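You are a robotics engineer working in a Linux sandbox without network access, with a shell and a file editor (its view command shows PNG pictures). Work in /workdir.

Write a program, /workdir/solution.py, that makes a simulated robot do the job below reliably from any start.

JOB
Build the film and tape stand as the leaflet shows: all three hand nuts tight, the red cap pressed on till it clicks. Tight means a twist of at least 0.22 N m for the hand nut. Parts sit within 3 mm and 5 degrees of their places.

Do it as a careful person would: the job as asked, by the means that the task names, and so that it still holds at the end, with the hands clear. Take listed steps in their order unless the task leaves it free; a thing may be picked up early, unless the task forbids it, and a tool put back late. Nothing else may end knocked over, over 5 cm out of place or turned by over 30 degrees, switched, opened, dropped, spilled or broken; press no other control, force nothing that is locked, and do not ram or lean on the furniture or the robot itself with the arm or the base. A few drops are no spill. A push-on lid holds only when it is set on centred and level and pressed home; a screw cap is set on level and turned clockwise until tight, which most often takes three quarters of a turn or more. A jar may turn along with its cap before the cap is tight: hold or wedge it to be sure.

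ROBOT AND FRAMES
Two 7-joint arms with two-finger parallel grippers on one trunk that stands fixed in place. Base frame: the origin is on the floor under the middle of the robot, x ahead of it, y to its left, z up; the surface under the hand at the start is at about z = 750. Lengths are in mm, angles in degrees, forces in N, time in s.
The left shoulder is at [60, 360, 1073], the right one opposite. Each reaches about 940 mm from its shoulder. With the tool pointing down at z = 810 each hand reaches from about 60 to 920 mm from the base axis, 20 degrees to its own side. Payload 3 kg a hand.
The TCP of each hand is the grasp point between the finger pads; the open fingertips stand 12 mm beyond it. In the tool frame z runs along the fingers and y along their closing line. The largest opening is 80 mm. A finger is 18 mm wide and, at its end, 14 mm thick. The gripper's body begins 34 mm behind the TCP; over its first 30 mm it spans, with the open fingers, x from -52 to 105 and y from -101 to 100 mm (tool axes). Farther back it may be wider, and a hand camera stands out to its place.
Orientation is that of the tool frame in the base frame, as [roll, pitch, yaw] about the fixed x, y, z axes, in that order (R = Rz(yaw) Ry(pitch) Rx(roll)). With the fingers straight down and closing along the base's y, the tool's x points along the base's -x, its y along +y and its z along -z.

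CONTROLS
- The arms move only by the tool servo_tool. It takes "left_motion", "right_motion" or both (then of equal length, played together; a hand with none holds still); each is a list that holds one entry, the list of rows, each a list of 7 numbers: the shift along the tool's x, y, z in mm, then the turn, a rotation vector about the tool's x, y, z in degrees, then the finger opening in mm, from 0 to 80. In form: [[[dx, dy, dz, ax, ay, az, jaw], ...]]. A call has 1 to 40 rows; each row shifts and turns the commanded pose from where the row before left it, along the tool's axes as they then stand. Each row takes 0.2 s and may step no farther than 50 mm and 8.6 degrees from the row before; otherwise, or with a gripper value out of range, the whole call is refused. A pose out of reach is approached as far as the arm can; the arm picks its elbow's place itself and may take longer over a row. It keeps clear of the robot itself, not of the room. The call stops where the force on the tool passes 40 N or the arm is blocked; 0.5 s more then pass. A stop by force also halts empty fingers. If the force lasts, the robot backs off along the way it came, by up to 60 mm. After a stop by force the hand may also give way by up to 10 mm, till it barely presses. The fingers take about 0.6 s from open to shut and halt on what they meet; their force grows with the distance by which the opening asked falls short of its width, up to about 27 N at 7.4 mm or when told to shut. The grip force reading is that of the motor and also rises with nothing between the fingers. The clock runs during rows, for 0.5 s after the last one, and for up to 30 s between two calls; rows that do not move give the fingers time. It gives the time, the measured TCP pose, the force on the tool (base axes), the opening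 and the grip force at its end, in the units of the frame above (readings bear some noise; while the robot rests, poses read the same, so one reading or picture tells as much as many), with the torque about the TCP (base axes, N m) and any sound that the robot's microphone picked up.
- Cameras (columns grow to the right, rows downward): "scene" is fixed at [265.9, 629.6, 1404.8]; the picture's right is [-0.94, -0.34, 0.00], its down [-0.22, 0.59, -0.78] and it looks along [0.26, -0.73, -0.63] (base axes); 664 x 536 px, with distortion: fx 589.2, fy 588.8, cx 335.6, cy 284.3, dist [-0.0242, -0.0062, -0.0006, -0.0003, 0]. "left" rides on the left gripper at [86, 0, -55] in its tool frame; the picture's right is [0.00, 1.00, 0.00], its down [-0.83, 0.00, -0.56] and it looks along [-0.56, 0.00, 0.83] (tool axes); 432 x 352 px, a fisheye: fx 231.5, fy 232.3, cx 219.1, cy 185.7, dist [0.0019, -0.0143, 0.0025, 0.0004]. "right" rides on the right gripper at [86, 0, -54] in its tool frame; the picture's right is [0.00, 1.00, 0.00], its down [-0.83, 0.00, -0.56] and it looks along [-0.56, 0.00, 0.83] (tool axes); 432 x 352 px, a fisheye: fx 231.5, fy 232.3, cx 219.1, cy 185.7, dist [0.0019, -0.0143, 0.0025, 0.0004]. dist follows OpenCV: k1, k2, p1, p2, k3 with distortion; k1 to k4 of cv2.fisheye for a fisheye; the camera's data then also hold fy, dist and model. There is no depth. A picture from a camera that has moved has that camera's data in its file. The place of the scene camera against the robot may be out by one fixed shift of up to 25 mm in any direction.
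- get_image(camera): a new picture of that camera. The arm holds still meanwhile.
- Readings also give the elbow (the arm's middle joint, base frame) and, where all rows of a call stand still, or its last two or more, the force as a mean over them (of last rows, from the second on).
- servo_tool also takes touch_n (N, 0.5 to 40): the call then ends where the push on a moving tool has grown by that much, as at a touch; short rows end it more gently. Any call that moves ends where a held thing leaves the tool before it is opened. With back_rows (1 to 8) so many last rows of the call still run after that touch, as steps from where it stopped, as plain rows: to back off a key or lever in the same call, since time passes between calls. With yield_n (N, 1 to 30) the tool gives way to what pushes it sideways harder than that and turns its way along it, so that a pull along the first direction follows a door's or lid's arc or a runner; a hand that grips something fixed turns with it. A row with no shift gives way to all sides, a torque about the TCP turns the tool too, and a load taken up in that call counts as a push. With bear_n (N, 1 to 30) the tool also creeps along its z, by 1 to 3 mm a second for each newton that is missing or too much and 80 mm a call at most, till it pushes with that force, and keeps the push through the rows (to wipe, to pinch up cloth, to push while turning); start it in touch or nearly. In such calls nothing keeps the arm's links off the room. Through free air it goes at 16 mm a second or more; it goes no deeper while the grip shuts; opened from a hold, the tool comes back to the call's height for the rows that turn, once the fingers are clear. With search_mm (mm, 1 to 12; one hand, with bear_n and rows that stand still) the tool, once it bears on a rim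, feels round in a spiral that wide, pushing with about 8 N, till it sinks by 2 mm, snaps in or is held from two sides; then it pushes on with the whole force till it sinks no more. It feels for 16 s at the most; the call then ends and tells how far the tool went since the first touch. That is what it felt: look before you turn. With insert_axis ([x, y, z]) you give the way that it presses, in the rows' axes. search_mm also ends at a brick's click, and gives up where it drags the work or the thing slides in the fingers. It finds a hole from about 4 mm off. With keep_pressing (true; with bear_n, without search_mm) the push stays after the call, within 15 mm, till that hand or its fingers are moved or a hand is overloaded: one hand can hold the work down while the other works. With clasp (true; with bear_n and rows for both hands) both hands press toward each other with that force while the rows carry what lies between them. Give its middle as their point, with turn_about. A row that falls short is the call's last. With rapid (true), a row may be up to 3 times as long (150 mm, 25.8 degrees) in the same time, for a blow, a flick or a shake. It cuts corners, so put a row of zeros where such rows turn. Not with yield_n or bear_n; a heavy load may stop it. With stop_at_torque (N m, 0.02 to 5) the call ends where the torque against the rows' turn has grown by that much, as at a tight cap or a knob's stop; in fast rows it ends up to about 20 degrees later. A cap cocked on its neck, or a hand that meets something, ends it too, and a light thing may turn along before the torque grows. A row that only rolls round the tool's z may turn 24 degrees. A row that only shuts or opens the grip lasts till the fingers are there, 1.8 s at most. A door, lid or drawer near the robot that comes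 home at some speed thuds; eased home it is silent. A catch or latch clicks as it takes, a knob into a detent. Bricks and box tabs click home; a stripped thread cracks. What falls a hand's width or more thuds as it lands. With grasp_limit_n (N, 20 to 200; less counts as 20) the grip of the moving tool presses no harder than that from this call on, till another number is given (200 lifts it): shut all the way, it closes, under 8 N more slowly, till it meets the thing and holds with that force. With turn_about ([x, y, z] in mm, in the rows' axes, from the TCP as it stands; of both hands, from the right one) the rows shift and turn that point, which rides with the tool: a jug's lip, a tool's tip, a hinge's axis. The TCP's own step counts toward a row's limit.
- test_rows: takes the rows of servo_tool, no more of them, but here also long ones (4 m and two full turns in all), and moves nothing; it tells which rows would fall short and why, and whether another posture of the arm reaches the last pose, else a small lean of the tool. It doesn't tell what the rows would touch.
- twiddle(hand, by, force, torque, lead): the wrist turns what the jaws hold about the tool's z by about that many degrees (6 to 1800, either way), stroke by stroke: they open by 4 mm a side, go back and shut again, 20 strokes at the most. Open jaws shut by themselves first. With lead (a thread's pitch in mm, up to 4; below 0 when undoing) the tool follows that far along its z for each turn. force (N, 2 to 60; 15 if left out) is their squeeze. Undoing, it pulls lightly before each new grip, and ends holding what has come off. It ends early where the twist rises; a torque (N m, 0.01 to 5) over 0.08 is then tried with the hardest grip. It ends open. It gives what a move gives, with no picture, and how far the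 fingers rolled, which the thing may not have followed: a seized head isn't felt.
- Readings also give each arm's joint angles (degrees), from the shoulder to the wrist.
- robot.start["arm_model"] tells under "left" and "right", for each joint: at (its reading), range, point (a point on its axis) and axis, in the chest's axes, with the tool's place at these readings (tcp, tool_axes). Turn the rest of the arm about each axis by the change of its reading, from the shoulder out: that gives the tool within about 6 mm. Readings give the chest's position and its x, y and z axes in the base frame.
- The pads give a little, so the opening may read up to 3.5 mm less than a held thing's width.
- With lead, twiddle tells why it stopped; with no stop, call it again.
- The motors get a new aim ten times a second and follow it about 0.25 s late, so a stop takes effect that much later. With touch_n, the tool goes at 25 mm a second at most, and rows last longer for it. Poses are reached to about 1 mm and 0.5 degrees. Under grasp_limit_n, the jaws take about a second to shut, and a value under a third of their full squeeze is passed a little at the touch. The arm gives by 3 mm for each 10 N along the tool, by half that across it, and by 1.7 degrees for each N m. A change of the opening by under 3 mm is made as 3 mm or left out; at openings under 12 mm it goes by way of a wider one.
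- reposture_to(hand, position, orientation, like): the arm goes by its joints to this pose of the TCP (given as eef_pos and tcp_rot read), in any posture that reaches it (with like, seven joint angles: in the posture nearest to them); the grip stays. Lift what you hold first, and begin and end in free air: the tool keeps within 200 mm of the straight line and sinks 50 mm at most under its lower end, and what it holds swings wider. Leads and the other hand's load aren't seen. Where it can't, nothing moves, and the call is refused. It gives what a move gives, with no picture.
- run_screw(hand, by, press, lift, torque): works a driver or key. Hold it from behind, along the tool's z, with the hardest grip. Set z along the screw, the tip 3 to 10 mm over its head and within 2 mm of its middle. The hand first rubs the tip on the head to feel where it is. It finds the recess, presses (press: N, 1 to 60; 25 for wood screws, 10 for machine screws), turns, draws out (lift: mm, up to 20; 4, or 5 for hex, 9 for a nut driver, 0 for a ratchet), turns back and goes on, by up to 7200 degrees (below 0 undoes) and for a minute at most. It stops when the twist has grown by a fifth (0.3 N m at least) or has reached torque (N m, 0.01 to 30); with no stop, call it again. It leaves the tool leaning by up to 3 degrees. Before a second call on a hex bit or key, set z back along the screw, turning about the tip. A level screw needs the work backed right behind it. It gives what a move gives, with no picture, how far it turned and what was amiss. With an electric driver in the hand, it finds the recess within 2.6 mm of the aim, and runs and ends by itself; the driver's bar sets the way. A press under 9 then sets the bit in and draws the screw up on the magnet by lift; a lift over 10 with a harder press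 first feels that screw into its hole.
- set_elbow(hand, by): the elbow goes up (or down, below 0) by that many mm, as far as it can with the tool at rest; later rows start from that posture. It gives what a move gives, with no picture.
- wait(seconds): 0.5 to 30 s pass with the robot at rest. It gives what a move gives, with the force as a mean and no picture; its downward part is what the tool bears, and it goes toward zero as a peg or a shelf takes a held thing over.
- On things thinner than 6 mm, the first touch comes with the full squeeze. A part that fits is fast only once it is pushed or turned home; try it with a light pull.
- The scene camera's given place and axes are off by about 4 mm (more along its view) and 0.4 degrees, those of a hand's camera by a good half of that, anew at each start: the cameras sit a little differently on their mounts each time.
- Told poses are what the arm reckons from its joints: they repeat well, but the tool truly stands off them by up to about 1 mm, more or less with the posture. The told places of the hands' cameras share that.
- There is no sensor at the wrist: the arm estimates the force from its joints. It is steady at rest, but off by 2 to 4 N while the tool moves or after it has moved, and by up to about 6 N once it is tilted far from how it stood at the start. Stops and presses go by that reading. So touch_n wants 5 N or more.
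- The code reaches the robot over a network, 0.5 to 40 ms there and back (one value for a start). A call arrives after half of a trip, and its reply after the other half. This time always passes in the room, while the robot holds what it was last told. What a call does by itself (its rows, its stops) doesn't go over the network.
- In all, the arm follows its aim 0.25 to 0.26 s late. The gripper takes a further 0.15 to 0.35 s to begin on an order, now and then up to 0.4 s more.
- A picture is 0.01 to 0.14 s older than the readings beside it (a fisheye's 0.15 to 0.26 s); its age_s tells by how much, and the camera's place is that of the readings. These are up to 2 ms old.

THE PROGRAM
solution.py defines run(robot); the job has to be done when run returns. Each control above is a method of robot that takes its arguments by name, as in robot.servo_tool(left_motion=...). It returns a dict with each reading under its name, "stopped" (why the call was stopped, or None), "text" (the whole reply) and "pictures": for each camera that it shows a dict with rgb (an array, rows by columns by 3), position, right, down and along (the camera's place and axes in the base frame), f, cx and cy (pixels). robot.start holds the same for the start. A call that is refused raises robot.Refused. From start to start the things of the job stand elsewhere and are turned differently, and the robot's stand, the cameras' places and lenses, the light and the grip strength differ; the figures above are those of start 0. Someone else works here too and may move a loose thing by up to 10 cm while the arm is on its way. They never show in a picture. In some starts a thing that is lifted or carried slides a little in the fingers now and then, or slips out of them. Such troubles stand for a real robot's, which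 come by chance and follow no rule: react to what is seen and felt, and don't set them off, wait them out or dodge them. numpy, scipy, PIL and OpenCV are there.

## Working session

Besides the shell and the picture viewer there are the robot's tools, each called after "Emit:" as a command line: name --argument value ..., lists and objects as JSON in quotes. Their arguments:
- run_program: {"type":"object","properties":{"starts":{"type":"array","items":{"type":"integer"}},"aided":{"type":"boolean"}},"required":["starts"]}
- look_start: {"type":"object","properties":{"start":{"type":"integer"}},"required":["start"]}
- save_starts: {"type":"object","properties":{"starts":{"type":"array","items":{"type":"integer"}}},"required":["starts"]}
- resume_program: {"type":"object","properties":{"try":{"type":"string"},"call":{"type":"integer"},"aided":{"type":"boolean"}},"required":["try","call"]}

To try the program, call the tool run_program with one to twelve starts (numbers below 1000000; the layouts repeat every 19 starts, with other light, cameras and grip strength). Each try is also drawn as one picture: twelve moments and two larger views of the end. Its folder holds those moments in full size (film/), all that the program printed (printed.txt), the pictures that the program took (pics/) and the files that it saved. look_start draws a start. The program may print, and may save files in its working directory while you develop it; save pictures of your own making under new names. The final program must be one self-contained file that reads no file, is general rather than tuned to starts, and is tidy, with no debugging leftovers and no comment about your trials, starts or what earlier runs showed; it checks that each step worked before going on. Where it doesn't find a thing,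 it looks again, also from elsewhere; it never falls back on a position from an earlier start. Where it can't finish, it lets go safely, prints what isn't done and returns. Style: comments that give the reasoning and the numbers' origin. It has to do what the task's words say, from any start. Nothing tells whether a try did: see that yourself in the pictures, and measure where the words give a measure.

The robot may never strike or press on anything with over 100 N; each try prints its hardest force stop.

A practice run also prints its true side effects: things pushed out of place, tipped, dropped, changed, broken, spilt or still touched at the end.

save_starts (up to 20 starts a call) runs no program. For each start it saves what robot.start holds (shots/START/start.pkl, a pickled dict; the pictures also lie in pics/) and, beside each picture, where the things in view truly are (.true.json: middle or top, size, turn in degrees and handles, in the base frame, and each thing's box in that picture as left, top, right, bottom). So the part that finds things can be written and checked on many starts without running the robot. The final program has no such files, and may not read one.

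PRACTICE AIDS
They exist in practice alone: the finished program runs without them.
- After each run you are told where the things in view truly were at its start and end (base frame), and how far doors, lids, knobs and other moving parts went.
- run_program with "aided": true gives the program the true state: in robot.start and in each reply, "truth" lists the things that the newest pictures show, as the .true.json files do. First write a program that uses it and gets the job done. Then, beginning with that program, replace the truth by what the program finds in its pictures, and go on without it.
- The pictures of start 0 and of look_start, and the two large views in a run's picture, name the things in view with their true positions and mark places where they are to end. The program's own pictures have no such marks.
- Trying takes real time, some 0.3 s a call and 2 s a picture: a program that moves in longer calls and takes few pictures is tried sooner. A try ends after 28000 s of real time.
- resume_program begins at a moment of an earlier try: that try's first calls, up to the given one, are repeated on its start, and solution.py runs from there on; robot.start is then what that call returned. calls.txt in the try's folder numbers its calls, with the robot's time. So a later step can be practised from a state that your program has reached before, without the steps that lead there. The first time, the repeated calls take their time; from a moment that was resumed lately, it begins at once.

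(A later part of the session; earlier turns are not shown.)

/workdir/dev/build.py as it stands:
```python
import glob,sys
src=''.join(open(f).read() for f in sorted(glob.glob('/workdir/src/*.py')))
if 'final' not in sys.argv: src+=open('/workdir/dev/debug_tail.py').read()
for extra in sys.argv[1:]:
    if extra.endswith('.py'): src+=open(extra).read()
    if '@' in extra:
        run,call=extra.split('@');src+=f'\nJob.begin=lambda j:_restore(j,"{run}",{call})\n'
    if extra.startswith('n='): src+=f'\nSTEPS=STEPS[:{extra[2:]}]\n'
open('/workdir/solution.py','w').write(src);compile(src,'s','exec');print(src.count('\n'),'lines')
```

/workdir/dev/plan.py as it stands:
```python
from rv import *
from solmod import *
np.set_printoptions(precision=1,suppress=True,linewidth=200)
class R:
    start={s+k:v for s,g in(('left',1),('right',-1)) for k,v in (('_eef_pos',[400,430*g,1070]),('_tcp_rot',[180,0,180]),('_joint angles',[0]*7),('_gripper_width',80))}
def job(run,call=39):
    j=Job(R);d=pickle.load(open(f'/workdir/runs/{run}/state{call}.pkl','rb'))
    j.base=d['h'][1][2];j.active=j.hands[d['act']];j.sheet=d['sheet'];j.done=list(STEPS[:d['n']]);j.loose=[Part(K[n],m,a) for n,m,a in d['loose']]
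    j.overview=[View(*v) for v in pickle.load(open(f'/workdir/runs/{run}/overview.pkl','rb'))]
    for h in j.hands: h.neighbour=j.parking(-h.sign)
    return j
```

```bash
cd /workdir && python3 dev/build.py && dev/py -u dev/planall.py 2>&1 | cut -c1-170
```

```text
2092 lines
0 12s pad:r(87,y51,p20,s61) down[-209.    0.] nut:r(17,y162,p0,s117)
1 15s seat:r(64,y34,p20,s26) down[-212.    0.] spacer:r(43,y206,p0,s54) nut:l(15,y-142,p0,s47)
2 11s cap:r(32,y-41,p0,s17) spacer:r(19,y-34,p0,s54) nut:l(57,y-16,p8,s14) down[-202.    0.]
3 11s pad:r(52,y7,p14,s22) down[-209.    0.] seat:r(15,y59,p0,s167) spacer:r(26,y179,p0,s131) nut:r(35,y158,p0,s84) nut:r(36,y152,p0,s62)
4 17s pad:r(60,y131,p14,s227) down[-209.    0.] cap:r(21,y-1,p0,s106) nut:l(25,y-23,p0,s47) nut:l(15,y5,p0,s8) nut:r(57,y180,p14,s145) down[-202.    0.]
5 9s 
6 14s cap:l(68,y-181,p20,s133) down[-194.    0.]
7 25s CLEAR guide:r(-3,y-3,p0,s48) down[-196. -280.] DRAG [-22. -28.   0.] cost11 y-97 p14 pad:r(54,y28,p14,s14) down[-209.    0.] nut:l(55,y-3,p14,s22) down[-202.  -40.]
8 22s CLEAR guide:r(-3,y4,p0,s51) down[-196. -280.] DRAG [ -8. -50.   0.] cost26 y174 p26 CLEAR roll:r(-8,y4,p0,s104) down[-213. -160.] pad:r(82,y181,p32,s5) down[-209.  
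9 15s nut:r(63,y174,p14,s171) down[-202.    0.]
10 11s nut:l(15,y18,p0,s33)
11 18s spacer:r(39,y174,p0,s127) nut:l(61,y-177,p20,s108) down[-202.    0.]
12 14s cap:r(52,y-37,p14,s120) down[-194.    0.] spacer:r(73,y6,p8,s24) down[-195.    0.] nut:r(36,y-19,p0,s38)
13 12s seat:r(29,y9,p0,s39) cap:r(32,y118,p0,s147) spacer:r(15,y132,p0,s127)
14 13s spacer:l(35,y-172,p0,s146)
15 12s pad:r(97,y67,p20,s21) down[-209.    0.] spacer:r(23,y-3,p0,s66) nut:l(17,y-199,p0,s103)
16 11s pad:r(63,y34,p14,s9) down[-209.    0.] nut:r(21,y2,p0,s34)
17 15s cap:r(79,y22,p8,s117) down[-194.    0.] spacer:r(39,y201,p0,s200)
18 18s CLEAR roll:r(-5,y-4,p0,s97) down[-213.  -80.] cap:r(20,y-3,p0,s56) spacer:r(73,y180,p20,s93) down[-195.    0.] nut:r(39,y136,p0,s192)
```

Emit:
run_program --starts '[114,115,116,117,118,119,123,124,125,126,127,128]'

```text
start 114: the program ran to its end; ended at 770 s after 363 calls; force stops 0; side effects: none; picture: runs/052_start114/film.png
truly, at the start (base frame, mm): tape hub middle [494.0, 114.0, 782.0], turned 17.0 degrees; clear tape roll middle [643.0, 255.0, 780.0], turned -136.0 degrees; cover disc middle [513.0, -385.0, 765.0], turned -90.0 degrees; tape hub middle [468.0, 262.0, 782.0], turned 77.0 degrees; red tape roll middle [668.0, 96.0, 780.0], turned -90.0 degrees; cover disc middle [513.0, -509.0, 765.0], turned -90.0 degrees; brake pad middle [825.0, -410.0, 754.0], turned 130.0 degrees; film seat middle [809.0, -505.0, 760.0], turned 152.0 degrees; black film roll middle [665.0, -583.0, 804.0], turned -39.0 degrees; film cone middle [623.0, -358.0, 772.0], turned -90.0 degrees; brass spacer middle [696.0, -146.0, 763.0], turned 25.0 degrees; film guide middle [713.0, -440.0, 806.0], turned -90.0 degrees; pin cap middle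 [644.0, -158.0, 764.0], turned -131.0 degrees; hand nut middle [633.0, 5.0, 764.0], turned -90.0 degrees; hand nut middle [661.0, -236.0, 764.0], turned 102.0 degrees; hand nut middle [706.0, -50.0, 764.0], turned 162.0 degrees
truly, at the end (base frame, mm): tape hub middle [494.0, 114.0, 782.0], turned 17.0 degrees; clear tape roll middle [643.0, 255.0, 780.0], turned -136.0 degrees; cover disc middle [513.0, -385.0, 765.0], turned -90.0 degrees; tape hub middle [468.0, 262.0, 782.0], turned 77.0 degrees; red tape roll middle [668.0, 96.0, 780.0], turned -90.0 degrees; cover disc middle [513.0, -509.0, 765.0], turned -90.0 degrees; brake pad middle [898.0, -417.0, 754.0], turned 131.0 degrees; film seat middle [809.0, -505.0, 760.0], turned 152.0 degrees; black film roll middle [665.0, -583.0, 804.0], turned -39.0 degrees; film cone middle [623.0, -358.0, 772.0], turned -90.0 degrees; brass spacer middle [696.0, -146.0, 763.0], turned 25.0 degrees; film guide middle [713.0, -440.0, 806.0], turned -90.0 degrees; pin cap middle [644.0, -158.0, 764.0], turned -131.0 degrees; hand nut middle [633.0, 5.0, 764.0], turned -90.0 degrees; hand nut middle [661.0, -236.0, 764.0], turned 102.0 degrees; hand nut middle [706.0, -50.0, 764.0], turned 162.0 degrees
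[0] the right hand does not reach its goal
[0] the right hand does not reach its goal
[0] the right hand does not reach its goal
[0] the right hand does not reach its goal
[0] the right hand does not reach its goal
[0] the right hand does not reach its goal
[0] the right hand does not reach its goal
[0] stopped, as the brake pad is not home on its post; not done:
[0] END t 770.5 calls 363 pics 144 cpu 107 elbow [345. 113.]

start 115: the program ran to its end; ended at 1488 s after 489 calls; force stops 0; side effects: none; picture: runs/052_start115/film.png
truly, at the start (base frame, mm): tape hub middle [493.0, 206.0, 782.0], turned -170.0 degrees; clear tape roll middle [730.0, 335.0, 780.0], turned -88.0 degrees; cover disc middle [468.0, -286.0, 763.0], turned -68.0 degrees; tape hub middle [491.0, 345.0, 782.0], turned -58.0 degrees; red tape roll middle [718.0, 196.0, 780.0], turned -90.0 degrees; cover disc middle [563.0, -409.0, 765.0], turned -90.0 degrees; brake pad middle [760.0, -265.0, 760.0], turned -90.0 degrees; film seat middle [880.0, -357.0, 760.0], turned 73.0 degrees; black film roll middle [665.0, -454.0, 806.0], turned -159.0 degrees; film cone middle [703.0, -175.0, 772.0], turned 89.0 degrees; brass spacer middle [675.0, 57.0, 763.0], turned 80.0 degrees; film guide middle [763.0, -340.0, 806.0], turned -90.0 degrees; pin cap middle [755.0, -140.0, 764.0], turned 13.0 degrees; hand nut middle [733.0, 76.0, 764.0], turned 76.0 degrees; hand nut middle [692.0, -45.0, 764.0], turned 80.0 degrees; hand nut middle [687.0, -102.0, 764.0], turned 133.0 degrees
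truly, at the end (base frame, mm): clear tape roll middle [573.0, 76.0, 793.0], turned -84.0 degrees; cover disc middle [572.0, -36.0, 828.0], turned -4.0 degrees; red tape roll middle [572.0, -37.0, 793.0], turned 169.0 degrees; cover disc middle [572.0, 74.0, 828.0], turned -94.0 degrees; brake pad middle [587.0, -168.0, 770.0], turned -67.0 degrees; film seat middle [587.0, -168.0, 784.0], turned 180.0 degrees; black film roll middle [587.0, -168.0, 829.0], turned -163.0 degrees; film cone middle [587.0, -167.0, 881.0], turned 92.0 degrees; brass spacer middle [587.0, -168.0, 905.0], turned 38.0 degrees; film guide middle [532.0, -119.0, 816.0], turned -80.0 degrees; pin cap middle [533.0, -118.0, 875.0], turned -10.0 degrees; hand nut middle [572.0, -37.0, 846.0], turned 20.0 degrees; hand nut middle [572.0, 75.0, 846.0], turned 87.0 degrees; hand nut middle [587.0, -168.0, 920.0], turned 131.0 degrees; teal t-shirt middle [371.0, -636.0, 787.0], its own corners (two of the hem, then the upper outer ends) [[370.0, -716.0, 752.0], [359.0, -642.0, 751.0], [464.0, -587.0, 751.0], [288.0, -690.0, 751.0]], the middle of its top edge [384.0, -552.0, 755.0], 19% lying open; washcloth middle [580.0, -598.0, 772.0], its own corners [[569.0, -646.0, 753.0], [641.0, -558.0, 753.0], [546.0, -577.0, 789.0], [487.0, -668.0, 753.0]], 28% lying open
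[6] ! STOP c 174 stopped in row 9 (right hand): the held thing left the tool; the commanded pose is now the measured one
[6] the right hand was stopped in row 9 (right hand): the held thing left the tool; the commanded pose is now the measured one
[15] ! STOP c 415 stopped in row 4 (left hand): the held thing left the tool; the commanded pose is now the measured one
[15] the left hand was stopped in row 4 (left hand): the held thing left the tool; the commanded pose is now the measured one
[16] END t 1488.4 calls 489 pics 151 cpu 93 elbow [211. 233.]

start 116: the program ran to its end; ended at 1267 s after 423 calls; force stops 0; side effects: none; picture: runs/052_start116/film.png
truly, at the start (base frame, mm): tape hub middle [584.0, 320.0, 782.0], turned 12.0 degrees; clear tape roll middle [768.0, 378.0, 780.0], turned -90.0 degrees; cover disc middle [522.0, -226.0, 763.0], turned -3.0 degrees; tape hub middle [569.0, 456.0, 781.0], turned 26.0 degrees; red tape roll middle [768.0, 246.0, 780.0], turned -90.0 degrees; cover disc middle [613.0, -359.0, 765.0], turned -90.0 degrees; brake pad middle [851.0, -372.0, 759.0], turned 91.0 degrees; film seat middle [733.0, -295.0, 766.0], turned -90.0 degrees; black film roll middle [739.0, -398.0, 806.0], turned 172.0 degrees; film cone middle [723.0, -208.0, 772.0], turned -90.0 degrees; brass spacer middle [769.0, -137.0, 763.0], turned 44.0 degrees; film guide middle [813.0, -290.0, 806.0], turned -90.0 degrees; pin cap middle [791.0, -87.0, 764.0], turned -161.0 degrees; hand nut middle [802.0, 37.0, 764.0], turned -159.0 degrees; hand nut middle [765.0, -39.0, 764.0], turned -134.0 degrees; hand nut middle [797.0, 120.0, 764.0], turned 15.0 degrees
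truly, at the end (base frame, mm): clear tape roll middle [622.0, 125.0, 793.0], turned -92.0 degrees; cover disc middle [621.0, 13.0, 828.0], turned -81.0 degrees; red tape roll middle [621.0, 13.0, 793.0], turned -175.0 degrees; cover disc middle [622.0, 125.0, 828.0], turned -75.0 degrees; brake pad middle [637.0, -118.0, 770.0], turned 63.0 degrees; film seat middle [636.0, -117.0, 784.0], turned -91.0 degrees; black film roll middle [636.0, -117.0, 829.0], turned 171.0 degrees; film cone middle [637.0, -118.0, 881.0], turned -89.0 degrees; brass spacer middle [636.0, -118.0, 905.0], turned 40.0 degrees; film guide middle [582.0, -68.0, 816.0], turned -44.0 degrees; pin cap middle [582.0, -68.0, 875.0], turned -152.0 degrees; hand nut middle [636.0, -118.0, 920.0], turned -166.0 degrees; hand nut middle [622.0, 13.0, 846.0], turned -176.0 degrees; hand nut middle [621.0, 125.0, 846.0], turned -11.0 degrees; teal t-shirt middle [421.0, -586.0, 787.0], its own corners (two of the hem, then the upper outer ends) [[420.0, -666.0, 752.0], [410.0, -592.0, 751.0], [514.0, -537.0, 751.0], [338.0, -640.0, 751.0]], the middle of its top edge [434.0, -503.0, 755.0], 19% lying open; washcloth middle [630.0, -548.0, 772.0], its own corners [[619.0, -596.0, 753.0], [691.0, -508.0, 753.0], [596.0, -527.0, 789.0], [537.0, -618.0, 753.0]], 28% lying open
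[12] ! STOP c 279 stopped in row 5 (right hand): the held thing left the tool; the commanded pose is now the measured one
[12] the brass spacer has slipped out of the fingers
[16] END t 1266.7 calls 423 pics 125 cpu 65 elbow [282. 371.]

start 117: the program ran to its end; ended at 1164 s after 347 calls; force stops 0; side effects: none; picture: runs/052_start117/film.png
truly, at the start (base frame, mm): tape hub middle [573.0, 150.0, 782.0], turned -90.0 degrees; clear tape roll middle [806.0, 303.0, 779.0], turned -5.0 degrees; cover disc middle [563.0, -335.0, 765.0], turned -90.0 degrees; tape hub middle [535.0, 324.0, 782.0], turned -49.0 degrees; red tape roll middle [713.0, 162.0, 780.0], turned 159.0 degrees; cover disc middle [563.0, -459.0, 765.0], turned -90.0 degrees; brake pad middle [872.0, -444.0, 754.0], turned -107.0 degrees; film seat middle [686.0, -429.0, 766.0], turned 170.0 degrees; black film roll middle [706.0, -517.0, 806.0], turned 15.0 degrees; film cone middle [684.0, -303.0, 772.0], turned -173.0 degrees; brass spacer middle [692.0, -154.0, 763.0], turned -29.0 degrees; film guide middle [763.0, -390.0, 806.0], turned -90.0 degrees; pin cap middle [756.0, 0.0, 764.0], turned -162.0 degrees; hand nut middle [686.0, -18.0, 764.0], turned 45.0 degrees; hand nut middle [674.0, 45.0, 764.0], turned 179.0 degrees; hand nut middle [724.0, -101.0, 764.0], turned 28.0 degrees
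truly, at the end (base frame, mm): clear tape roll middle [574.0, 25.0, 793.0], turned -2.0 degrees; cover disc middle [572.0, -87.0, 828.0], turned -177.0 degrees; red tape roll middle [573.0, -88.0, 793.0], turned -172.0 degrees; cover disc middle [572.0, 25.0, 828.0], turned -105.0 degrees; brake pad middle [586.0, -219.0, 770.0], turned 46.0 degrees; film seat middle [587.0, -218.0, 784.0], turned 170.0 degrees; black film roll middle [587.0, -218.0, 829.0], turned 13.0 degrees; film cone middle [587.0, -218.0, 881.0], turned -160.0 degrees; brass spacer middle [587.0, -218.0, 905.0], turned -27.0 degrees; film guide middle [533.0, -168.0, 816.0], turned -32.0 degrees; pin cap middle [533.0, -169.0, 875.0], turned -162.0 degrees; hand nut middle [587.0, -219.0, 920.0], turned 5.0 degrees; hand nut middle [572.0, 24.0, 846.0], turned 159.0 degrees; hand nut middle [573.0, -88.0, 846.0], turned 18.0 degrees; teal t-shirt middle [371.0, -686.0, 787.0], its own corners (two of the hem, then the upper outer ends) [[370.0, -766.0, 752.0], [359.0, -692.0, 751.0], [464.0, -637.0, 751.0], [288.0, -740.0, 751.0]], the middle of its top edge [384.0, -602.0, 755.0], 19% lying open; washcloth middle [580.0, -648.0, 772.0], its own corners [[569.0, -696.0, 753.0], [641.0, -608.0, 753.0], [546.0, -627.0, 789.0], [487.0, -718.0, 753.0]], 28% lying open
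[16] END t 1164.3 calls 347 pics 95 cpu 56 elbow [303. 163.]

start 118: the program ran to its end; ended at 1453 s after 493 calls; force stops 0; side effects: none; picture: runs/052_start118/film.png
truly, at the start (base frame, mm): tape hub middle [523.0, 200.0, 782.0], turned -90.0 degrees; clear tape roll middle [721.0, 335.0, 780.0], turned -21.0 degrees; cover disc middle [513.0, -285.0, 765.0], turned -90.0 degrees; tape hub middle [454.0, 400.0, 781.0], turned 78.0 degrees; red tape roll middle [685.0, 194.0, 780.0], turned -171.0 degrees; cover disc middle [513.0, -409.0, 765.0], turned -90.0 degrees; brake pad middle [653.0, -339.0, 760.0], turned 17.0 degrees; film seat middle [737.0, -412.0, 766.0], turned -9.0 degrees; black film roll middle [612.0, -463.0, 806.0], turned 62.0 degrees; film cone middle [623.0, -258.0, 772.0], turned -90.0 degrees; brass spacer middle [661.0, -11.0, 763.0], turned -103.0 degrees; film guide middle [713.0, -340.0, 806.0], turned -90.0 degrees; pin cap middle [718.0, -150.0, 764.0], turned -40.0 degrees; hand nut middle [709.0, -16.0, 764.0], turned 133.0 degrees; hand nut middle [714.0, -83.0, 764.0], turned 127.0 degrees; hand nut middle [630.0, -162.0, 764.0], turned -107.0 degrees
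truly, at the end (base frame, mm): clear tape roll middle [522.0, 75.0, 793.0], turned -18.0 degrees; cover disc middle [523.0, 75.0, 828.0], turned -87.0 degrees; red tape roll middle [522.0, -36.0, 793.0], turned 104.0 degrees; cover disc middle [522.0, -37.0, 828.0], turned -172.0 degrees; brake pad middle [537.0, -168.0, 770.0], turned 28.0 degrees; film seat middle [537.0, -168.0, 784.0], turned -10.0 degrees; black film roll middle [537.0, -169.0, 829.0], turned 63.0 degrees; film cone middle [537.0, -168.0, 881.0], turned -85.0 degrees; brass spacer middle [537.0, -169.0, 905.0], turned -97.0 degrees; film guide middle [482.0, -118.0, 816.0], turned -41.0 degrees; pin cap middle [483.0, -118.0, 875.0], turned -48.0 degrees; hand nut middle [523.0, -37.0, 846.0], turned 76.0 degrees; hand nut middle [523.0, 75.0, 846.0], turned 107.0 degrees; hand nut middle [537.0, -168.0, 920.0], turned -124.0 degrees; teal t-shirt middle [321.0, -636.0, 787.0], its own corners (two of the hem, then the upper outer ends) [[320.0, -716.0, 752.0], [309.0, -642.0, 751.0], [414.0, -587.0, 751.0], [238.0, -690.0, 751.0]], the middle of its top edge [334.0, -552.0, 755.0], 19% lying open; washcloth middle [530.0, -598.0, 772.0], its own corners [[519.0, -646.0, 753.0], [591.0, -558.0, 753.0], [496.0, -577.0, 789.0], [437.0, -668.0, 753.0]], 28% lying open
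[3] ! STOP c 125 stopped in row 5 (right hand): the held thing left the tool; the commanded pose is now the measured one
[3] the right hand was stopped in row 5 (right hand): the held thing left the tool; the commanded pose is now the measured one
[7] ! STOP c 255 stopped in row 22 (right hand): the held thing left the tool; the commanded pose is now the measured one
[7] the right hand was stopped in row 22 (right hand): the held thing left the tool; the commanded pose is now the measured one
[16] END t 1453.0 calls 493 pics 150 cpu 102 elbow [225. 177.]

start 119: the program ran to its end; ended at 1536 s after 535 calls; force stops 1, the hardest at 40 N; side effects: none; picture: runs/052_start119/film.png
truly, at the start (base frame, mm): tape hub middle [417.0, 121.0, 780.0], turned -47.0 degrees; clear tape roll middle [681.0, 241.0, 780.0], turned -68.0 degrees; cover disc middle [513.0, -385.0, 765.0], turned -90.0 degrees; tape hub middle [480.0, 293.0, 782.0], turned -150.0 degrees; red tape roll middle [668.0, 96.0, 780.0], turned -90.0 degrees; cover disc middle [513.0, -509.0, 765.0], turned -90.0 degrees; brake pad middle [710.0, -365.0, 760.0], turned -90.0 degrees; film seat middle [786.0, -502.0, 760.0], turned -24.0 degrees; black film roll middle [608.0, -545.0, 806.0], turned -84.0 degrees; film cone middle [623.0, -358.0, 772.0], turned -90.0 degrees; brass spacer middle [703.0, -306.0, 763.0], turned -54.0 degrees; film guide middle [713.0, -440.0, 806.0], turned -90.0 degrees; pin cap middle [709.0, -169.0, 764.0], turned 127.0 degrees; hand nut middle [690.0, -246.0, 764.0], turned -52.0 degrees; hand nut middle [709.0, -64.0, 764.0], turned -44.0 degrees; hand nut middle [680.0, 8.0, 764.0], turned -86.0 degrees
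truly, at the end (base frame, mm): clear tape roll middle [522.0, -24.0, 793.0], turned -56.0 degrees; cover disc middle [522.0, -137.0, 828.0], turned -170.0 degrees; red tape roll middle [523.0, -138.0, 793.0], turned -3.0 degrees; cover disc middle [522.0, -25.0, 828.0], turned -92.0 degrees; brake pad middle [537.0, -268.0, 770.0], turned -61.0 degrees; film seat middle [537.0, -267.0, 784.0], turned -22.0 degrees; black film roll middle [537.0, -268.0, 829.0], turned -87.0 degrees; film cone middle [537.0, -268.0, 881.0], turned -89.0 degrees; brass spacer middle [536.0, -268.0, 905.0], turned -51.0 degrees; film guide middle [483.0, -218.0, 816.0], turned -138.0 degrees; pin cap middle [483.0, -218.0, 875.0], turned 109.0 degrees; hand nut middle [522.0, -25.0, 846.0], turned -62.0 degrees; hand nut middle [537.0, -268.0, 920.0], turned -67.0 degrees; hand nut middle [523.0, -137.0, 846.0], turned -152.0 degrees; teal t-shirt middle [321.0, -736.0, 787.0], its own corners (two of the hem, then the upper outer ends) [[320.0, -816.0, 752.0], [309.0, -742.0, 751.0], [414.0, -687.0, 751.0], [238.0, -790.0, 751.0]], the middle of its top edge [334.0, -652.0, 755.0], 19% lying open; washcloth middle [530.0, -698.0, 772.0], its own corners [[519.0, -746.0, 753.0], [591.0, -658.0, 753.0], [496.0, -677.0, 789.0], [437.0, -768.0, 753.0]], 28% lying open
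[4] ! STOP c 123 stopped in row 14 (left hand): the held thing left the tool; the commanded pose is now the measured one
[4] the left hand was stopped in row 14 (left hand): the held thing left the tool; the commanded pose is now the measured one
[4] ! STOP c 194 stopped in row 18 (left hand): the held thing left the tool; the commanded pose is now the measured one
[4] the left hand was stopped in row 18 (left hand): the held thing left the tool; the commanded pose is now the measured one
[7] ! STOP c 309 stopped in row 6 (right hand): the held thing left the tool; the commanded pose is now the measured one
[7] the cover disc has slipped out of the fingers
[12] ! STOP c 467 stopped in row 11 (right hand): the force on the tool passed its limit at 40 N (the readings are from after th
[16] END t 1536.2 calls 535 pics 171 cpu 104 elbow [279. 370.]

start 123: the program ran to its end; ended at 1455 s after 476 calls; force stops 0; side effects: none; picture: runs/052_start123/film.png
truly, at the start (base frame, mm): tape hub middle [523.0, 150.0, 782.0], turned -90.0 degrees; clear tape roll middle [723.0, 293.0, 780.0], turned 40.0 degrees; cover disc middle [513.0, -335.0, 765.0], turned -90.0 degrees; tape hub middle [489.0, 328.0, 782.0], turned 45.0 degrees; red tape roll middle [668.0, 146.0, 780.0], turned -90.0 degrees; cover disc middle [513.0, -459.0, 765.0], turned -90.0 degrees; brake pad middle [710.0, -315.0, 760.0], turned -90.0 degrees; film seat middle [813.0, -439.0, 760.0], turned -156.0 degrees; black film roll middle [652.0, -500.0, 806.0], turned 13.0 degrees; film cone middle [703.0, -93.0, 772.0], turned 159.0 degrees; brass spacer middle [703.0, -196.0, 763.0], turned -94.0 degrees; film guide middle [713.0, -390.0, 806.0], turned -90.0 degrees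; pin cap middle [643.0, -85.0, 764.0], turned -103.0 degrees; hand nut middle [637.0, 34.0, 764.0], turned 61.0 degrees; hand nut middle [694.0, 7.0, 764.0], turned 71.0 degrees; hand nut middle [623.0, -230.0, 764.0], turned 19.0 degrees
truly, at the end (base frame, mm): clear tape roll middle [523.0, 25.0, 793.0], turned 42.0 degrees; cover disc middle [523.0, -87.0, 828.0], turned 174.0 degrees; red tape roll middle [524.0, -87.0, 793.0], turned -114.0 degrees; cover disc middle [522.0, 26.0, 828.0], turned -70.0 degrees; brake pad middle [537.0, -218.0, 770.0], turned -84.0 degrees; film seat middle [536.0, -218.0, 784.0], turned -153.0 degrees; black film roll middle [536.0, -218.0, 829.0], turned 14.0 degrees; film cone middle [536.0, -218.0, 881.0], turned 164.0 degrees; brass spacer middle [537.0, -218.0, 905.0], turned -93.0 degrees; film guide middle [482.0, -168.0, 816.0], turned -30.0 degrees; pin cap middle [483.0, -168.0, 875.0], turned -71.0 degrees; hand nut middle [522.0, 25.0, 846.0], turned 51.0 degrees; hand nut middle [522.0, -87.0, 846.0], turned 69.0 degrees; hand nut middle [537.0, -218.0, 920.0], turned 15.0 degrees; teal t-shirt middle [321.0, -686.0, 787.0], its own corners (two of the hem, then the upper outer ends) [[320.0, -766.0, 752.0], [309.0, -692.0, 751.0], [414.0, -637.0, 751.0], [238.0, -740.0, 751.0]], the middle of its top edge [334.0, -602.0, 755.0], 19% lying open; washcloth middle [530.0, -648.0, 772.0], its own corners [[519.0, -696.0, 753.0], [591.0, -608.0, 753.0], [496.0, -627.0, 789.0], [437.0, -718.0, 753.0]], 28% lying open
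[0] ! STOP c 48 stopped in row 38 (right hand): the held thing left the tool; the commanded pose is now the measured one
[0] the right hand was stopped in row 38 (right hand): the held thing left the tool; the commanded pose is now the measured one
[0] ! STOP c 112 stopped in row 6 (right hand): the held thing left the tool; the commanded pose is now the measured one
[0] the right hand was stopped in row 6 (right hand): the held thing left the tool; the commanded pose is now the measured one
[16] END t 1454.9 calls 476 pics 146 cpu 95 elbow [258. 342.]

start 124: the program ran to its end; ended at 1310 s after 411 calls; force stops 1, the hardest at 40 N; side effects: none; picture: runs/052_start124/film.png
truly, at the start (base frame, mm): tape hub middle [477.0, 210.0, 782.0], turned -89.0 degrees; clear tape roll middle [706.0, 355.0, 780.0], turned -149.0 degrees; cover disc middle [513.0, -285.0, 765.0], turned -90.0 degrees; tape hub middle [529.0, 355.0, 782.0], turned -19.0 degrees; red tape roll middle [646.0, 205.0, 780.0], turned -89.0 degrees; cover disc middle [514.0, -447.0, 765.0], turned 108.0 degrees; brake pad middle [763.0, -410.0, 758.0], turned -83.0 degrees; film seat middle [633.0, -345.0, 766.0], turned -90.0 degrees; black film roll middle [658.0, -432.0, 806.0], turned -90.0 degrees; film cone middle [623.0, -258.0, 772.0], turned -90.0 degrees; brass spacer middle [669.0, 117.0, 763.0], turned -147.0 degrees; film guide middle [713.0, -340.0, 806.0], turned -90.0 degrees; pin cap middle [647.0, -124.0, 764.0], turned -104.0 degrees; hand nut middle [717.0, 28.0, 764.0], turned 180.0 degrees; hand nut middle [643.0, 45.0, 764.0], turned 26.0 degrees; hand nut middle [708.0, -45.0, 764.0], turned -40.0 degrees
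truly, at the end (base frame, mm): clear tape roll middle [522.0, 75.0, 793.0], turned -149.0 degrees; cover disc middle [523.0, -37.0, 828.0], turned 180.0 degrees; red tape roll middle [522.0, -37.0, 793.0], turned -61.0 degrees; cover disc middle [523.0, 76.0, 828.0], turned 97.0 degrees; brake pad middle [537.0, -168.0, 770.0], turned -51.0 degrees; film seat middle [537.0, -167.0, 784.0], turned -91.0 degrees; black film roll middle [537.0, -167.0, 829.0], turned -93.0 degrees; film cone middle [536.0, -167.0, 881.0], turned -88.0 degrees; brass spacer middle [537.0, -168.0, 905.0], turned -157.0 degrees; film guide middle [482.0, -118.0, 816.0], turned -34.0 degrees; pin cap middle [482.0, -118.0, 875.0], turned -91.0 degrees; hand nut middle [537.0, -168.0, 920.0], turned 167.0 degrees; hand nut middle [522.0, -37.0, 846.0], turned 30.0 degrees; hand nut middle [522.0, 75.0, 846.0], turned -58.0 degrees; teal t-shirt middle [321.0, -636.0, 787.0], its own corners (two of the hem, then the upper outer ends) [[321.0, -716.0, 752.0], [310.0, -642.0, 751.0], [415.0, -587.0, 751.0], [239.0, -690.0, 751.0]], the middle of its top edge [334.0, -552.0, 755.0], 19% lying open; washcloth middle [530.0, -598.0, 772.0], its own corners [[519.0, -646.0, 753.0], [591.0, -558.0, 753.0], [496.0, -577.0, 789.0], [437.0, -668.0, 753.0]], 28% lying open
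[0] ! STOP c 55 stopped in row 12 (right hand): the force on the tool passed its limit at 40 N (the readings are from after th
[2] ! STOP c 107 stopped in row 4 (left hand): the held thing left the tool; the commanded pose is now the measured one
[2] the tape hub has slipped out of the fingers
[16] END t 1310.0 calls 411 pics 121 cpu 80 elbow [269.  81.]

start 125: the program ran to its end; ended at 1182 s after 353 calls; force stops 0; side effects: none; picture: runs/052_start125/film.png
truly, at the start (base frame, mm): tape hub middle [419.0, 212.0, 780.0], turned 16.0 degrees; clear tape roll middle [733.0, 349.0, 780.0], turned -123.0 degrees; cover disc middle [513.0, -285.0, 765.0], turned -90.0 degrees; tape hub middle [439.0, 343.0, 782.0], turned -73.0 degrees; red tape roll middle [668.0, 196.0, 780.0], turned -90.0 degrees; cover disc middle [513.0, -409.0, 765.0], turned -90.0 degrees; brake pad middle [800.0, -341.0, 754.0], turned -134.0 degrees; film seat middle [626.0, -361.0, 766.0], turned 178.0 degrees; black film roll middle [736.0, -482.0, 804.0], turned 49.0 degrees; film cone middle [634.0, -198.0, 772.0], turned 38.0 degrees; brass spacer middle [614.0, 16.0, 763.0], turned 70.0 degrees; film guide middle [713.0, -340.0, 806.0], turned -90.0 degrees; pin cap middle [691.0, 2.0, 764.0], turned -74.0 degrees; hand nut middle [692.0, -102.0, 764.0], turned 147.0 degrees; hand nut middle [705.0, 80.0, 764.0], turned -124.0 degrees; hand nut middle [623.0, 91.0, 764.0], turned 135.0 degrees
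truly, at the end (base frame, mm): tape hub middle [522.0, 74.0, 792.0], turned 12.0 degrees; clear tape roll middle [522.0, 74.0, 793.0], turned -122.0 degrees; cover disc middle [523.0, -37.0, 828.0], turned -172.0 degrees; red tape roll middle [521.0, -37.0, 793.0], turned -62.0 degrees; cover disc middle [521.0, 75.0, 828.0], turned -73.0 degrees; brake pad middle [537.0, -168.0, 770.0], turned -105.0 degrees; film seat middle [536.0, -168.0, 784.0], turned 178.0 degrees; black film roll middle [536.0, -168.0, 829.0], turned 48.0 degrees; film cone middle [536.0, -168.0, 881.0], turned -42.0 degrees; brass spacer middle [537.0, -168.0, 905.0], turned 58.0 degrees; film guide middle [482.0, -119.0, 816.0], turned -40.0 degrees; pin cap middle [482.0, -118.0, 875.0], turned -61.0 degrees; hand nut middle [522.0, 75.0, 846.0], turned 136.0 degrees; hand nut middle [522.0, -37.0, 846.0], turned 171.0 degrees; hand nut middle [537.0, -168.0, 920.0], turned 111.0 degrees; teal t-shirt middle [321.0, -636.0, 787.0], its own corners (two of the hem, then the upper outer ends) [[320.0, -716.0, 752.0], [309.0, -642.0, 751.0], [414.0, -587.0, 751.0], [238.0, -690.0, 751.0]], the middle of its top edge [334.0, -552.0, 755.0], 19% lying open
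[16] END t 1182.4 calls 353 pics 99 cpu 63 elbow [317. 245.]

start 126: the program ran to its end; ended at 1212 s after 360 calls; force stops 0; side effects: none; picture: runs/052_start126/film.png
truly, at the start (base frame, mm): tape hub middle [531.0, 149.0, 782.0], turned 99.0 degrees; clear tape roll middle [755.0, 293.0, 780.0], turned 67.0 degrees; cover disc middle [563.0, -335.0, 765.0], turned -90.0 degrees; tape hub middle [579.0, 287.0, 782.0], turned 0.0 degrees; red tape roll middle [718.0, 146.0, 780.0], turned -90.0 degrees; cover disc middle [560.0, -483.0, 765.0], turned -154.0 degrees; brake pad middle [760.0, -315.0, 760.0], turned -90.0 degrees; film seat middle [831.0, -398.0, 760.0], turned -24.0 degrees; black film roll middle [683.0, -512.0, 806.0], turned 17.0 degrees; film cone middle [673.0, -308.0, 772.0], turned -90.0 degrees; brass spacer middle [781.0, -19.0, 763.0], turned 11.0 degrees; film guide middle [763.0, -390.0, 806.0], turned -90.0 degrees; pin cap middle [685.0, -206.0, 764.0], turned -115.0 degrees; hand nut middle [686.0, -105.0, 764.0], turned 97.0 degrees; hand nut middle [770.0, -149.0, 764.0], turned 71.0 degrees; hand nut middle [768.0, -86.0, 764.0], turned -172.0 degrees
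truly, at the end (base frame, mm): clear tape roll middle [574.0, 25.0, 793.0], turned 71.0 degrees; cover disc middle [573.0, -88.0, 828.0], turned 168.0 degrees; red tape roll middle [574.0, -88.0, 793.0], turned -177.0 degrees; cover disc middle [573.0, 25.0, 828.0], turned 180.0 degrees; brake pad middle [587.0, -218.0, 770.0], turned -76.0 degrees; film seat middle [587.0, -219.0, 784.0], turned -26.0 degrees; black film roll middle [587.0, -218.0, 829.0], turned 13.0 degrees; film cone middle [587.0, -218.0, 881.0], turned -90.0 degrees; brass spacer middle [587.0, -218.0, 905.0], turned 53.0 degrees; film guide middle [533.0, -168.0, 816.0], turned -32.0 degrees; pin cap middle [533.0, -168.0, 875.0], turned -85.0 degrees; hand nut middle [573.0, -87.0, 846.0], turned -5.0 degrees; hand nut middle [587.0, -218.0, 920.0], turned 43.0 degrees; hand nut middle [573.0, 25.0, 846.0], turned 176.0 degrees; teal t-shirt middle [371.0, -686.0, 787.0], its own corners (two of the hem, then the upper outer ends) [[371.0, -766.0, 752.0], [360.0, -692.0, 751.0], [465.0, -637.0, 751.0], [289.0, -740.0, 751.0]], the middle of its top edge [384.0, -602.0, 755.0], 19% lying open; washcloth middle [580.0, -648.0, 772.0], its own corners [[569.0, -696.0, 753.0], [641.0, -608.0, 753.0], [546.0, -627.0, 789.0], [487.0, -718.0, 753.0]], 28% lying open
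[16] END t 1212.3 calls 360 pics 97 cpu 60 elbow [392. 146.]

start 127: the program ran to its end; ended at 1242 s after 393 calls; force stops 0; side effects: none; picture: runs/052_start127/film.png
truly, at the start (base frame, mm): tape hub middle [536.0, 172.0, 782.0], turned -40.0 degrees; clear tape roll middle [718.0, 278.0, 780.0], turned -90.0 degrees; cover disc middle [563.0, -335.0, 765.0], turned -90.0 degrees; tape hub middle [544.0, 311.0, 782.0], turned -87.0 degrees; red tape roll middle [718.0, 146.0, 780.0], turned -90.0 degrees; cover disc middle [563.0, -459.0, 765.0], turned -90.0 degrees; brake pad middle [738.0, -314.0, 760.0], turned -157.0 degrees; film seat middle [817.0, -412.0, 764.0], turned 100.0 degrees; black film roll middle [729.0, -495.0, 806.0], turned -54.0 degrees; film cone middle [697.0, -133.0, 772.0], turned 45.0 degrees; brass spacer middle [712.0, -209.0, 763.0], turned 142.0 degrees; film guide middle [763.0, -390.0, 806.0], turned -90.0 degrees; pin cap middle [700.0, -249.0, 764.0], turned -117.0 degrees; hand nut middle [751.0, -9.0, 764.0], turned -129.0 degrees; hand nut middle [726.0, 55.0, 764.0], turned 135.0 degrees; hand nut middle [698.0, -18.0, 764.0], turned -90.0 degrees
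truly, at the end (base frame, mm): clear tape roll middle [574.0, 25.0, 793.0], turned -84.0 degrees; cover disc middle [573.0, -87.0, 828.0], turned -87.0 degrees; red tape roll middle [574.0, -87.0, 793.0], turned -51.0 degrees; cover disc middle [573.0, 25.0, 828.0], turned -103.0 degrees; brake pad middle [587.0, -218.0, 770.0], turned -143.0 degrees; film seat middle [587.0, -218.0, 784.0], turned 97.0 degrees; black film roll middle [588.0, -219.0, 829.0], turned -60.0 degrees; film cone middle [587.0, -218.0, 881.0], turned 43.0 degrees; brass spacer middle [587.0, -217.0, 905.0], turned 141.0 degrees; film guide middle [533.0, -168.0, 816.0], turned -95.0 degrees; pin cap middle [533.0, -168.0, 875.0], turned -128.0 degrees; hand nut middle [587.0, -218.0, 920.0], turned -147.0 degrees; hand nut middle [573.0, 25.0, 846.0], turned 118.0 degrees; hand nut middle [573.0, -87.0, 846.0], turned -89.0 degrees; teal t-shirt middle [371.0, -686.0, 787.0], its own corners (two of the hem, then the upper outer ends) [[371.0, -766.0, 752.0], [360.0, -692.0, 751.0], [465.0, -637.0, 751.0], [289.0, -740.0, 751.0]], the middle of its top edge [384.0, -602.0, 755.0], 19% lying open; washcloth middle [580.0, -648.0, 772.0], its own corners [[569.0, -696.0, 753.0], [641.0, -608.0, 753.0], [546.0, -627.0, 789.0], [487.0, -718.0, 753.0]], 28% lying open
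[4] ! STOP c 125 stopped in row 14 (left hand): the held thing left the tool; the commanded pose is now the measured one
[4] the left hand was stopped in row 14 (left hand): the held thing left the tool; the commanded pose is now the measured one
[16] END t 1241.9 calls 393 pics 117 cpu 65 elbow [335. 334.]

start 128: the program ran to its end; ended at 1140 s after 336 calls; force stops 0; side effects: none; picture: runs/052_start128/film.png
truly, at the start (base frame, mm): tape hub middle [523.0, 200.0, 782.0], turned -90.0 degrees; clear tape roll middle [733.0, 327.0, 780.0], turned 166.0 degrees; cover disc middle [513.0, -285.0, 765.0], turned -90.0 degrees; tape hub middle [439.0, 321.0, 782.0], turned 100.0 degrees; red tape roll middle [668.0, 196.0, 780.0], turned -90.0 degrees; cover disc middle [514.0, -454.0, 765.0], turned 96.0 degrees; brake pad middle [637.0, -357.0, 760.0], turned -109.0 degrees; film seat middle [787.0, -405.0, 760.0], turned -119.0 degrees; black film roll middle [669.0, -485.0, 804.0], turned 95.0 degrees; film cone middle [644.0, -220.0, 772.0], turned -90.0 degrees; brass spacer middle [616.0, 23.0, 763.0], turned -10.0 degrees; film guide middle [713.0, -340.0, 806.0], turned -90.0 degrees; pin cap middle [668.0, -39.0, 764.0], turned 100.0 degrees; hand nut middle [633.0, 105.0, 764.0], turned -90.0 degrees; hand nut middle [703.0, 100.0, 764.0], turned -90.0 degrees; hand nut middle [646.0, -79.0, 764.0], turned 180.0 degrees
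truly, at the end (base frame, mm): tape hub middle [523.0, 75.0, 792.0], turned -91.0 degrees; clear tape roll middle [523.0, 74.0, 793.0], turned 169.0 degrees; cover disc middle [522.0, -37.0, 828.0], turned 179.0 degrees; red tape roll middle [523.0, -38.0, 793.0], turned -63.0 degrees; cover disc middle [522.0, 74.0, 828.0], turned 77.0 degrees; brake pad middle [535.0, -169.0, 770.0], turned -109.0 degrees; film seat middle [535.0, -168.0, 784.0], turned -114.0 degrees; black film roll middle [535.0, -168.0, 829.0], turned 96.0 degrees; film cone middle [535.0, -168.0, 881.0], turned -98.0 degrees; brass spacer middle [535.0, -168.0, 905.0], turned -11.0 degrees; film guide middle [480.0, -118.0, 816.0], turned -35.0 degrees; pin cap middle [481.0, -118.0, 875.0], turned 39.0 degrees; hand nut middle [535.0, -168.0, 920.0], turned -106.0 degrees; hand nut middle [521.0, -37.0, 846.0], turned -150.0 degrees; hand nut middle [522.0, 75.0, 846.0], turned 170.0 degrees; teal t-shirt middle [321.0, -636.0, 787.0], its own corners (two of the hem, then the upper outer ends) [[320.0, -716.0, 752.0], [309.0, -642.0, 751.0], [414.0, -587.0, 751.0], [238.0, -690.0, 751.0]], the middle of its top edge [334.0, -552.0, 755.0], 19% lying open
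[16] END t 1140.4 calls 336 pics 93 cpu 52 elbow [232. 220.]
```

```bash
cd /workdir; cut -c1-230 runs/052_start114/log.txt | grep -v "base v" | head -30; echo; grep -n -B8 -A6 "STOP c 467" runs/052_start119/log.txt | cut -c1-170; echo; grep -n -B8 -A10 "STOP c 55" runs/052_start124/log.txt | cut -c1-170
```

```text
BEGIN [ 521.3 -140.3  766.    -0.1] [array([ 0.4,  1.1, -1. ,  0.3, -0. , -0. ]), array([ 2. , -1.9,  0.7,  0.2, -0.1,  0. ])] [ 757.  -140.4   -0.1   27.8] 16 c 40
STEP 0 brake pad film t=61 c40 cpu=6 resume@39
    JOINTS [-7.6, 54.0, -1.2, 27.6, 7.9, 82.1, -24.8] ['right hand out of reach, approached as far as the arm can: row 13 (row 13: the arm is stretched; short by 43.0 mm and 2.0 degrees)']
  reposture None
    JOINTS [-7.4, 51.9, -1.2, 25.0, 4.3, 84.3, -10.6] ['right hand out of reach, approached as far as the arm can: row 15 (row 15: the arm is stretched; short by 25.0 mm and 1.0 degrees)']
the right hand does not reach its goal
    r t=87 c47 jaw [ 859.  -456.2 1203.8] y3 F[ 2.3  0.8 -1.4] w80.0 g0.0  
    r t=88 c48 jaw [ 859.  -456.2 1203.7] y3 F[ 2.2  0.8 -1.4] w80.0 g0.2  
RISE None
  anyway v[39, 40, 41, 42, 43] [ 695.1 -145.9  762.2] -> brass spacer m=[ 694.5 -146.3  763.8] ax=[-0.  0.] r=1.24 t0 e228
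  anyway v[44, 45, 46, 47, 48] [ 642.5 -157.7  763. ] -> pin cap m=[ 642.5 -158.3  764.2] ax=[-0. -0.] r=1.16 t0 e219
SURVEY 16 of 16 [] 
    [('red tape roll', 669, 96, 779), ('cover disc', 511, -509, 766), ('cover disc', 511, -385, 766), ('tape hub', 495, 114, 781), ('black film roll', 664, -583, 804), ('clear tape roll', 644, 254, 780), ('tape hub', 469, 262, 781
  reposture None
    JOINTS [-6.6, 50.2, -2.5, 28.1, 4.0, 83.2, -6.1] ['right hand out of reach, approached as far as the arm can: row 15 (row 15: the arm is stretched; short by 27.0 mm and 1.0 degrees)']
  reposture None
    JOINTS [-6.8, 49.7, -2.2, 28.9, 4.0, 82.7, -6.1] ['right hand out of reach, approached as far as the arm can: row 15 (row 15: the arm is stretched; short by 27.0 mm and 1.0 degrees)']
the right hand does not reach its goal
    r t=257 c119 jaw [ 858.5 -456.9 1203.2] y-2 F[ 1.2  1.  -1.4] w80.0 g0.0  
    r t=258 c120 jaw [ 858.5 -456.9 1203.2] y-2 F[ 1.2  1.  -1.5] w80.0 g0.1  
RISE None
SURVEY 16 of 16 [] 
    [('red tape roll', 669, 96, 779), ('cover disc', 511, -509, 766), ('cover disc', 511, -385, 766), ('tape hub', 495, 114, 781), ('black film roll', 664, -583, 804), ('tape hub', 469, 262, 781), ('clear tape roll', 644, 255, 779
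    JOINTS [-7.9, 50.4, -2.9, 28.0, 4.7, 82.9, -7.3] ['right hand out of reach, approached as far as the arm can: row 18 (row 18: the arm is stretched; short by 31.0 mm and 1.0 degrees)']
  reposture None
    JOINTS [-7.0, 52.6, -1.1, 24.0, 2.7, 84.8, -5.5] ['right hand out of reach, approached as far as the arm can: row 15 (row 15: the arm is stretched; short by 28.0 mm and 1.0 degrees)']
the right hand does not reach its goal
    r t=358 c168 jaw [ 859.4 -455.5 1200.5] y-2 F[ 1.9  0.4 -0.2] w80.0 g0.0  
    r t=359 c169 jaw [ 859.4 -455.5 1200.5] y-2 F[ 1.9  0.4 -0.3] w80.0 g0.0  
RISE None

204-RISE -0.3
205-STEP 12 brass spacer film t=903 c455 cpu=88 resume@454
206-  grip v154 right brass spacer m=[ 702.3 -306.3  761.9] ax=[-0.  0.] r=1.20 tcp=[ 702.3 -306.3  768.4] yaw=-25 lean=[ 0. -0.] w20 spare=151
207-    r t=913 c460 touch [ 702.  -305.8  769.4] y-25 F[-1.  -1.4  0.8] w42.0 g0.0  
208-    r t=914 c461 jaw [ 702.  -305.8  769.4] y-25 F[-1.1 -1.2  1. ] w18.0 g37.2  
209-  load v155 foot=[-0.5 -0.5 14.1] ax=[-0.2 -0.1] r=1.18
210-  load v156 foot=[-0.5 -0.8 13.8] ax=[-0.3 -0.1] r=1.24
211-  base v156 [ 521.2 -140.6  766.     0.3] 
212:! STOP c 467 stopped in row 11 (right hand): the force on the tool passed its limit at 40 N (the readings are from after th
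213-    r t=925 c467 touch [ 537.  -266.9  919.7] y-30 F[-1.3  0.6  1.1] w18.0 g37.7  after the stop); the commanded pose is now the measured one 
214-  load v157 foot=[-0.5 -1.1 14.1] ax=[-0.4 -0.1] r=0.85
215-  base v157 [ 521.7 -140.6  766.     0.2] 
216-    r t=930 c469 search [ 536.4 -268.3  911.1] y-29 F[0.1 0.9 2.1] w17.8 g37.0 d from two sides; the commanded pose is now the measured one 
217-    r t=932 c470 jaw [ 536.4 -268.3  911.1] y-29 F[0.3 0.4 1.4] w35.9 g0.0  
218-  base v158 [ 520.9 -140.3  766.     0.2] 

4-    r t=81 c46 touch [ 760.  -407.1  766.4] y157 F[-0.3  0.8  0.1] w69.0 g0.0  
5-    r t=83 c47 jaw [ 759.5 -407.6  767.2] y157 F[-1.9 -0.2  3.8] w40.8 g12.3  
6-  load v21 foot=[ 0.2  0.7 14.7] ax=[ 9.9 -0. ] r=0.57
7-  rest [311.1 -36.9 764.3] y158 lean[-3.8 -9.2] tilt 0
8-    JOINTS [2.1, 23.3, 43.3, 147.6, -68.8, 26.7, -49.8] []
9-    JOINTS [1.6, 23.2, 43.6, 147.8, -68.1, 26.5, -50.7] []
10-  load v22 foot=[ 0.3  0.5 14.9] ax=[10. -0.] r=0.58
11-    JOINTS [4.0, 26.4, 40.5, 146.3, -72.9, 26.6, -47.0] []
12:! STOP c 55 stopped in row 12 (right hand): the force on the tool passed its limit at 40 N (the readings are from after th
13-    JOINTS [5.2, 28.3, 38.9, 145.4, -75.6, 26.7, -44.9] []
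14-    r t=100 c55 touch [310.8 -37.3 763.6] y158 F[ 0.8 -0.6  0.8] w38.4 g17.3  after the stop); the commanded pose is now the measured one 
15-    JOINTS [5.1, 28.1, 39.0, 145.5, -75.4, 26.7, -45.1] []
16-    JOINTS [5.1, 28.1, 39.0, 145.5, -75.4, 26.7, -45.1] []
17-    r t=102 c57 jaw [311.3 -37.3 764.6] y158 F[ 1.  -0.5  0.6] w69.3 g0.0  
18-    JOINTS [0.4, 20.8, 45.3, 149.0, -64.5, 26.1, -53.3] []
19-SETDOWN brake pad m=[313.2 -38.9 752.9] ax=[ 0.5 -0. ] r=0.00
20-  grip v23 right brake pad m=[315.  -38.8 753.7] ax=[-0.  0.] r=0.00 tcp=[315.  -38.8 762.7] yaw=160 lean=[ 0. -0.] w38 spare=378
21-    JOINTS [-0.9, 30.5, 40.5, 145.8, -63.8, 21.5, -62.1] []
22-    r t=109 c62 touch [315.  -38.2 763.2] y160 F[ 0.4 -1.   1. ] w69.3 g0.0  
```

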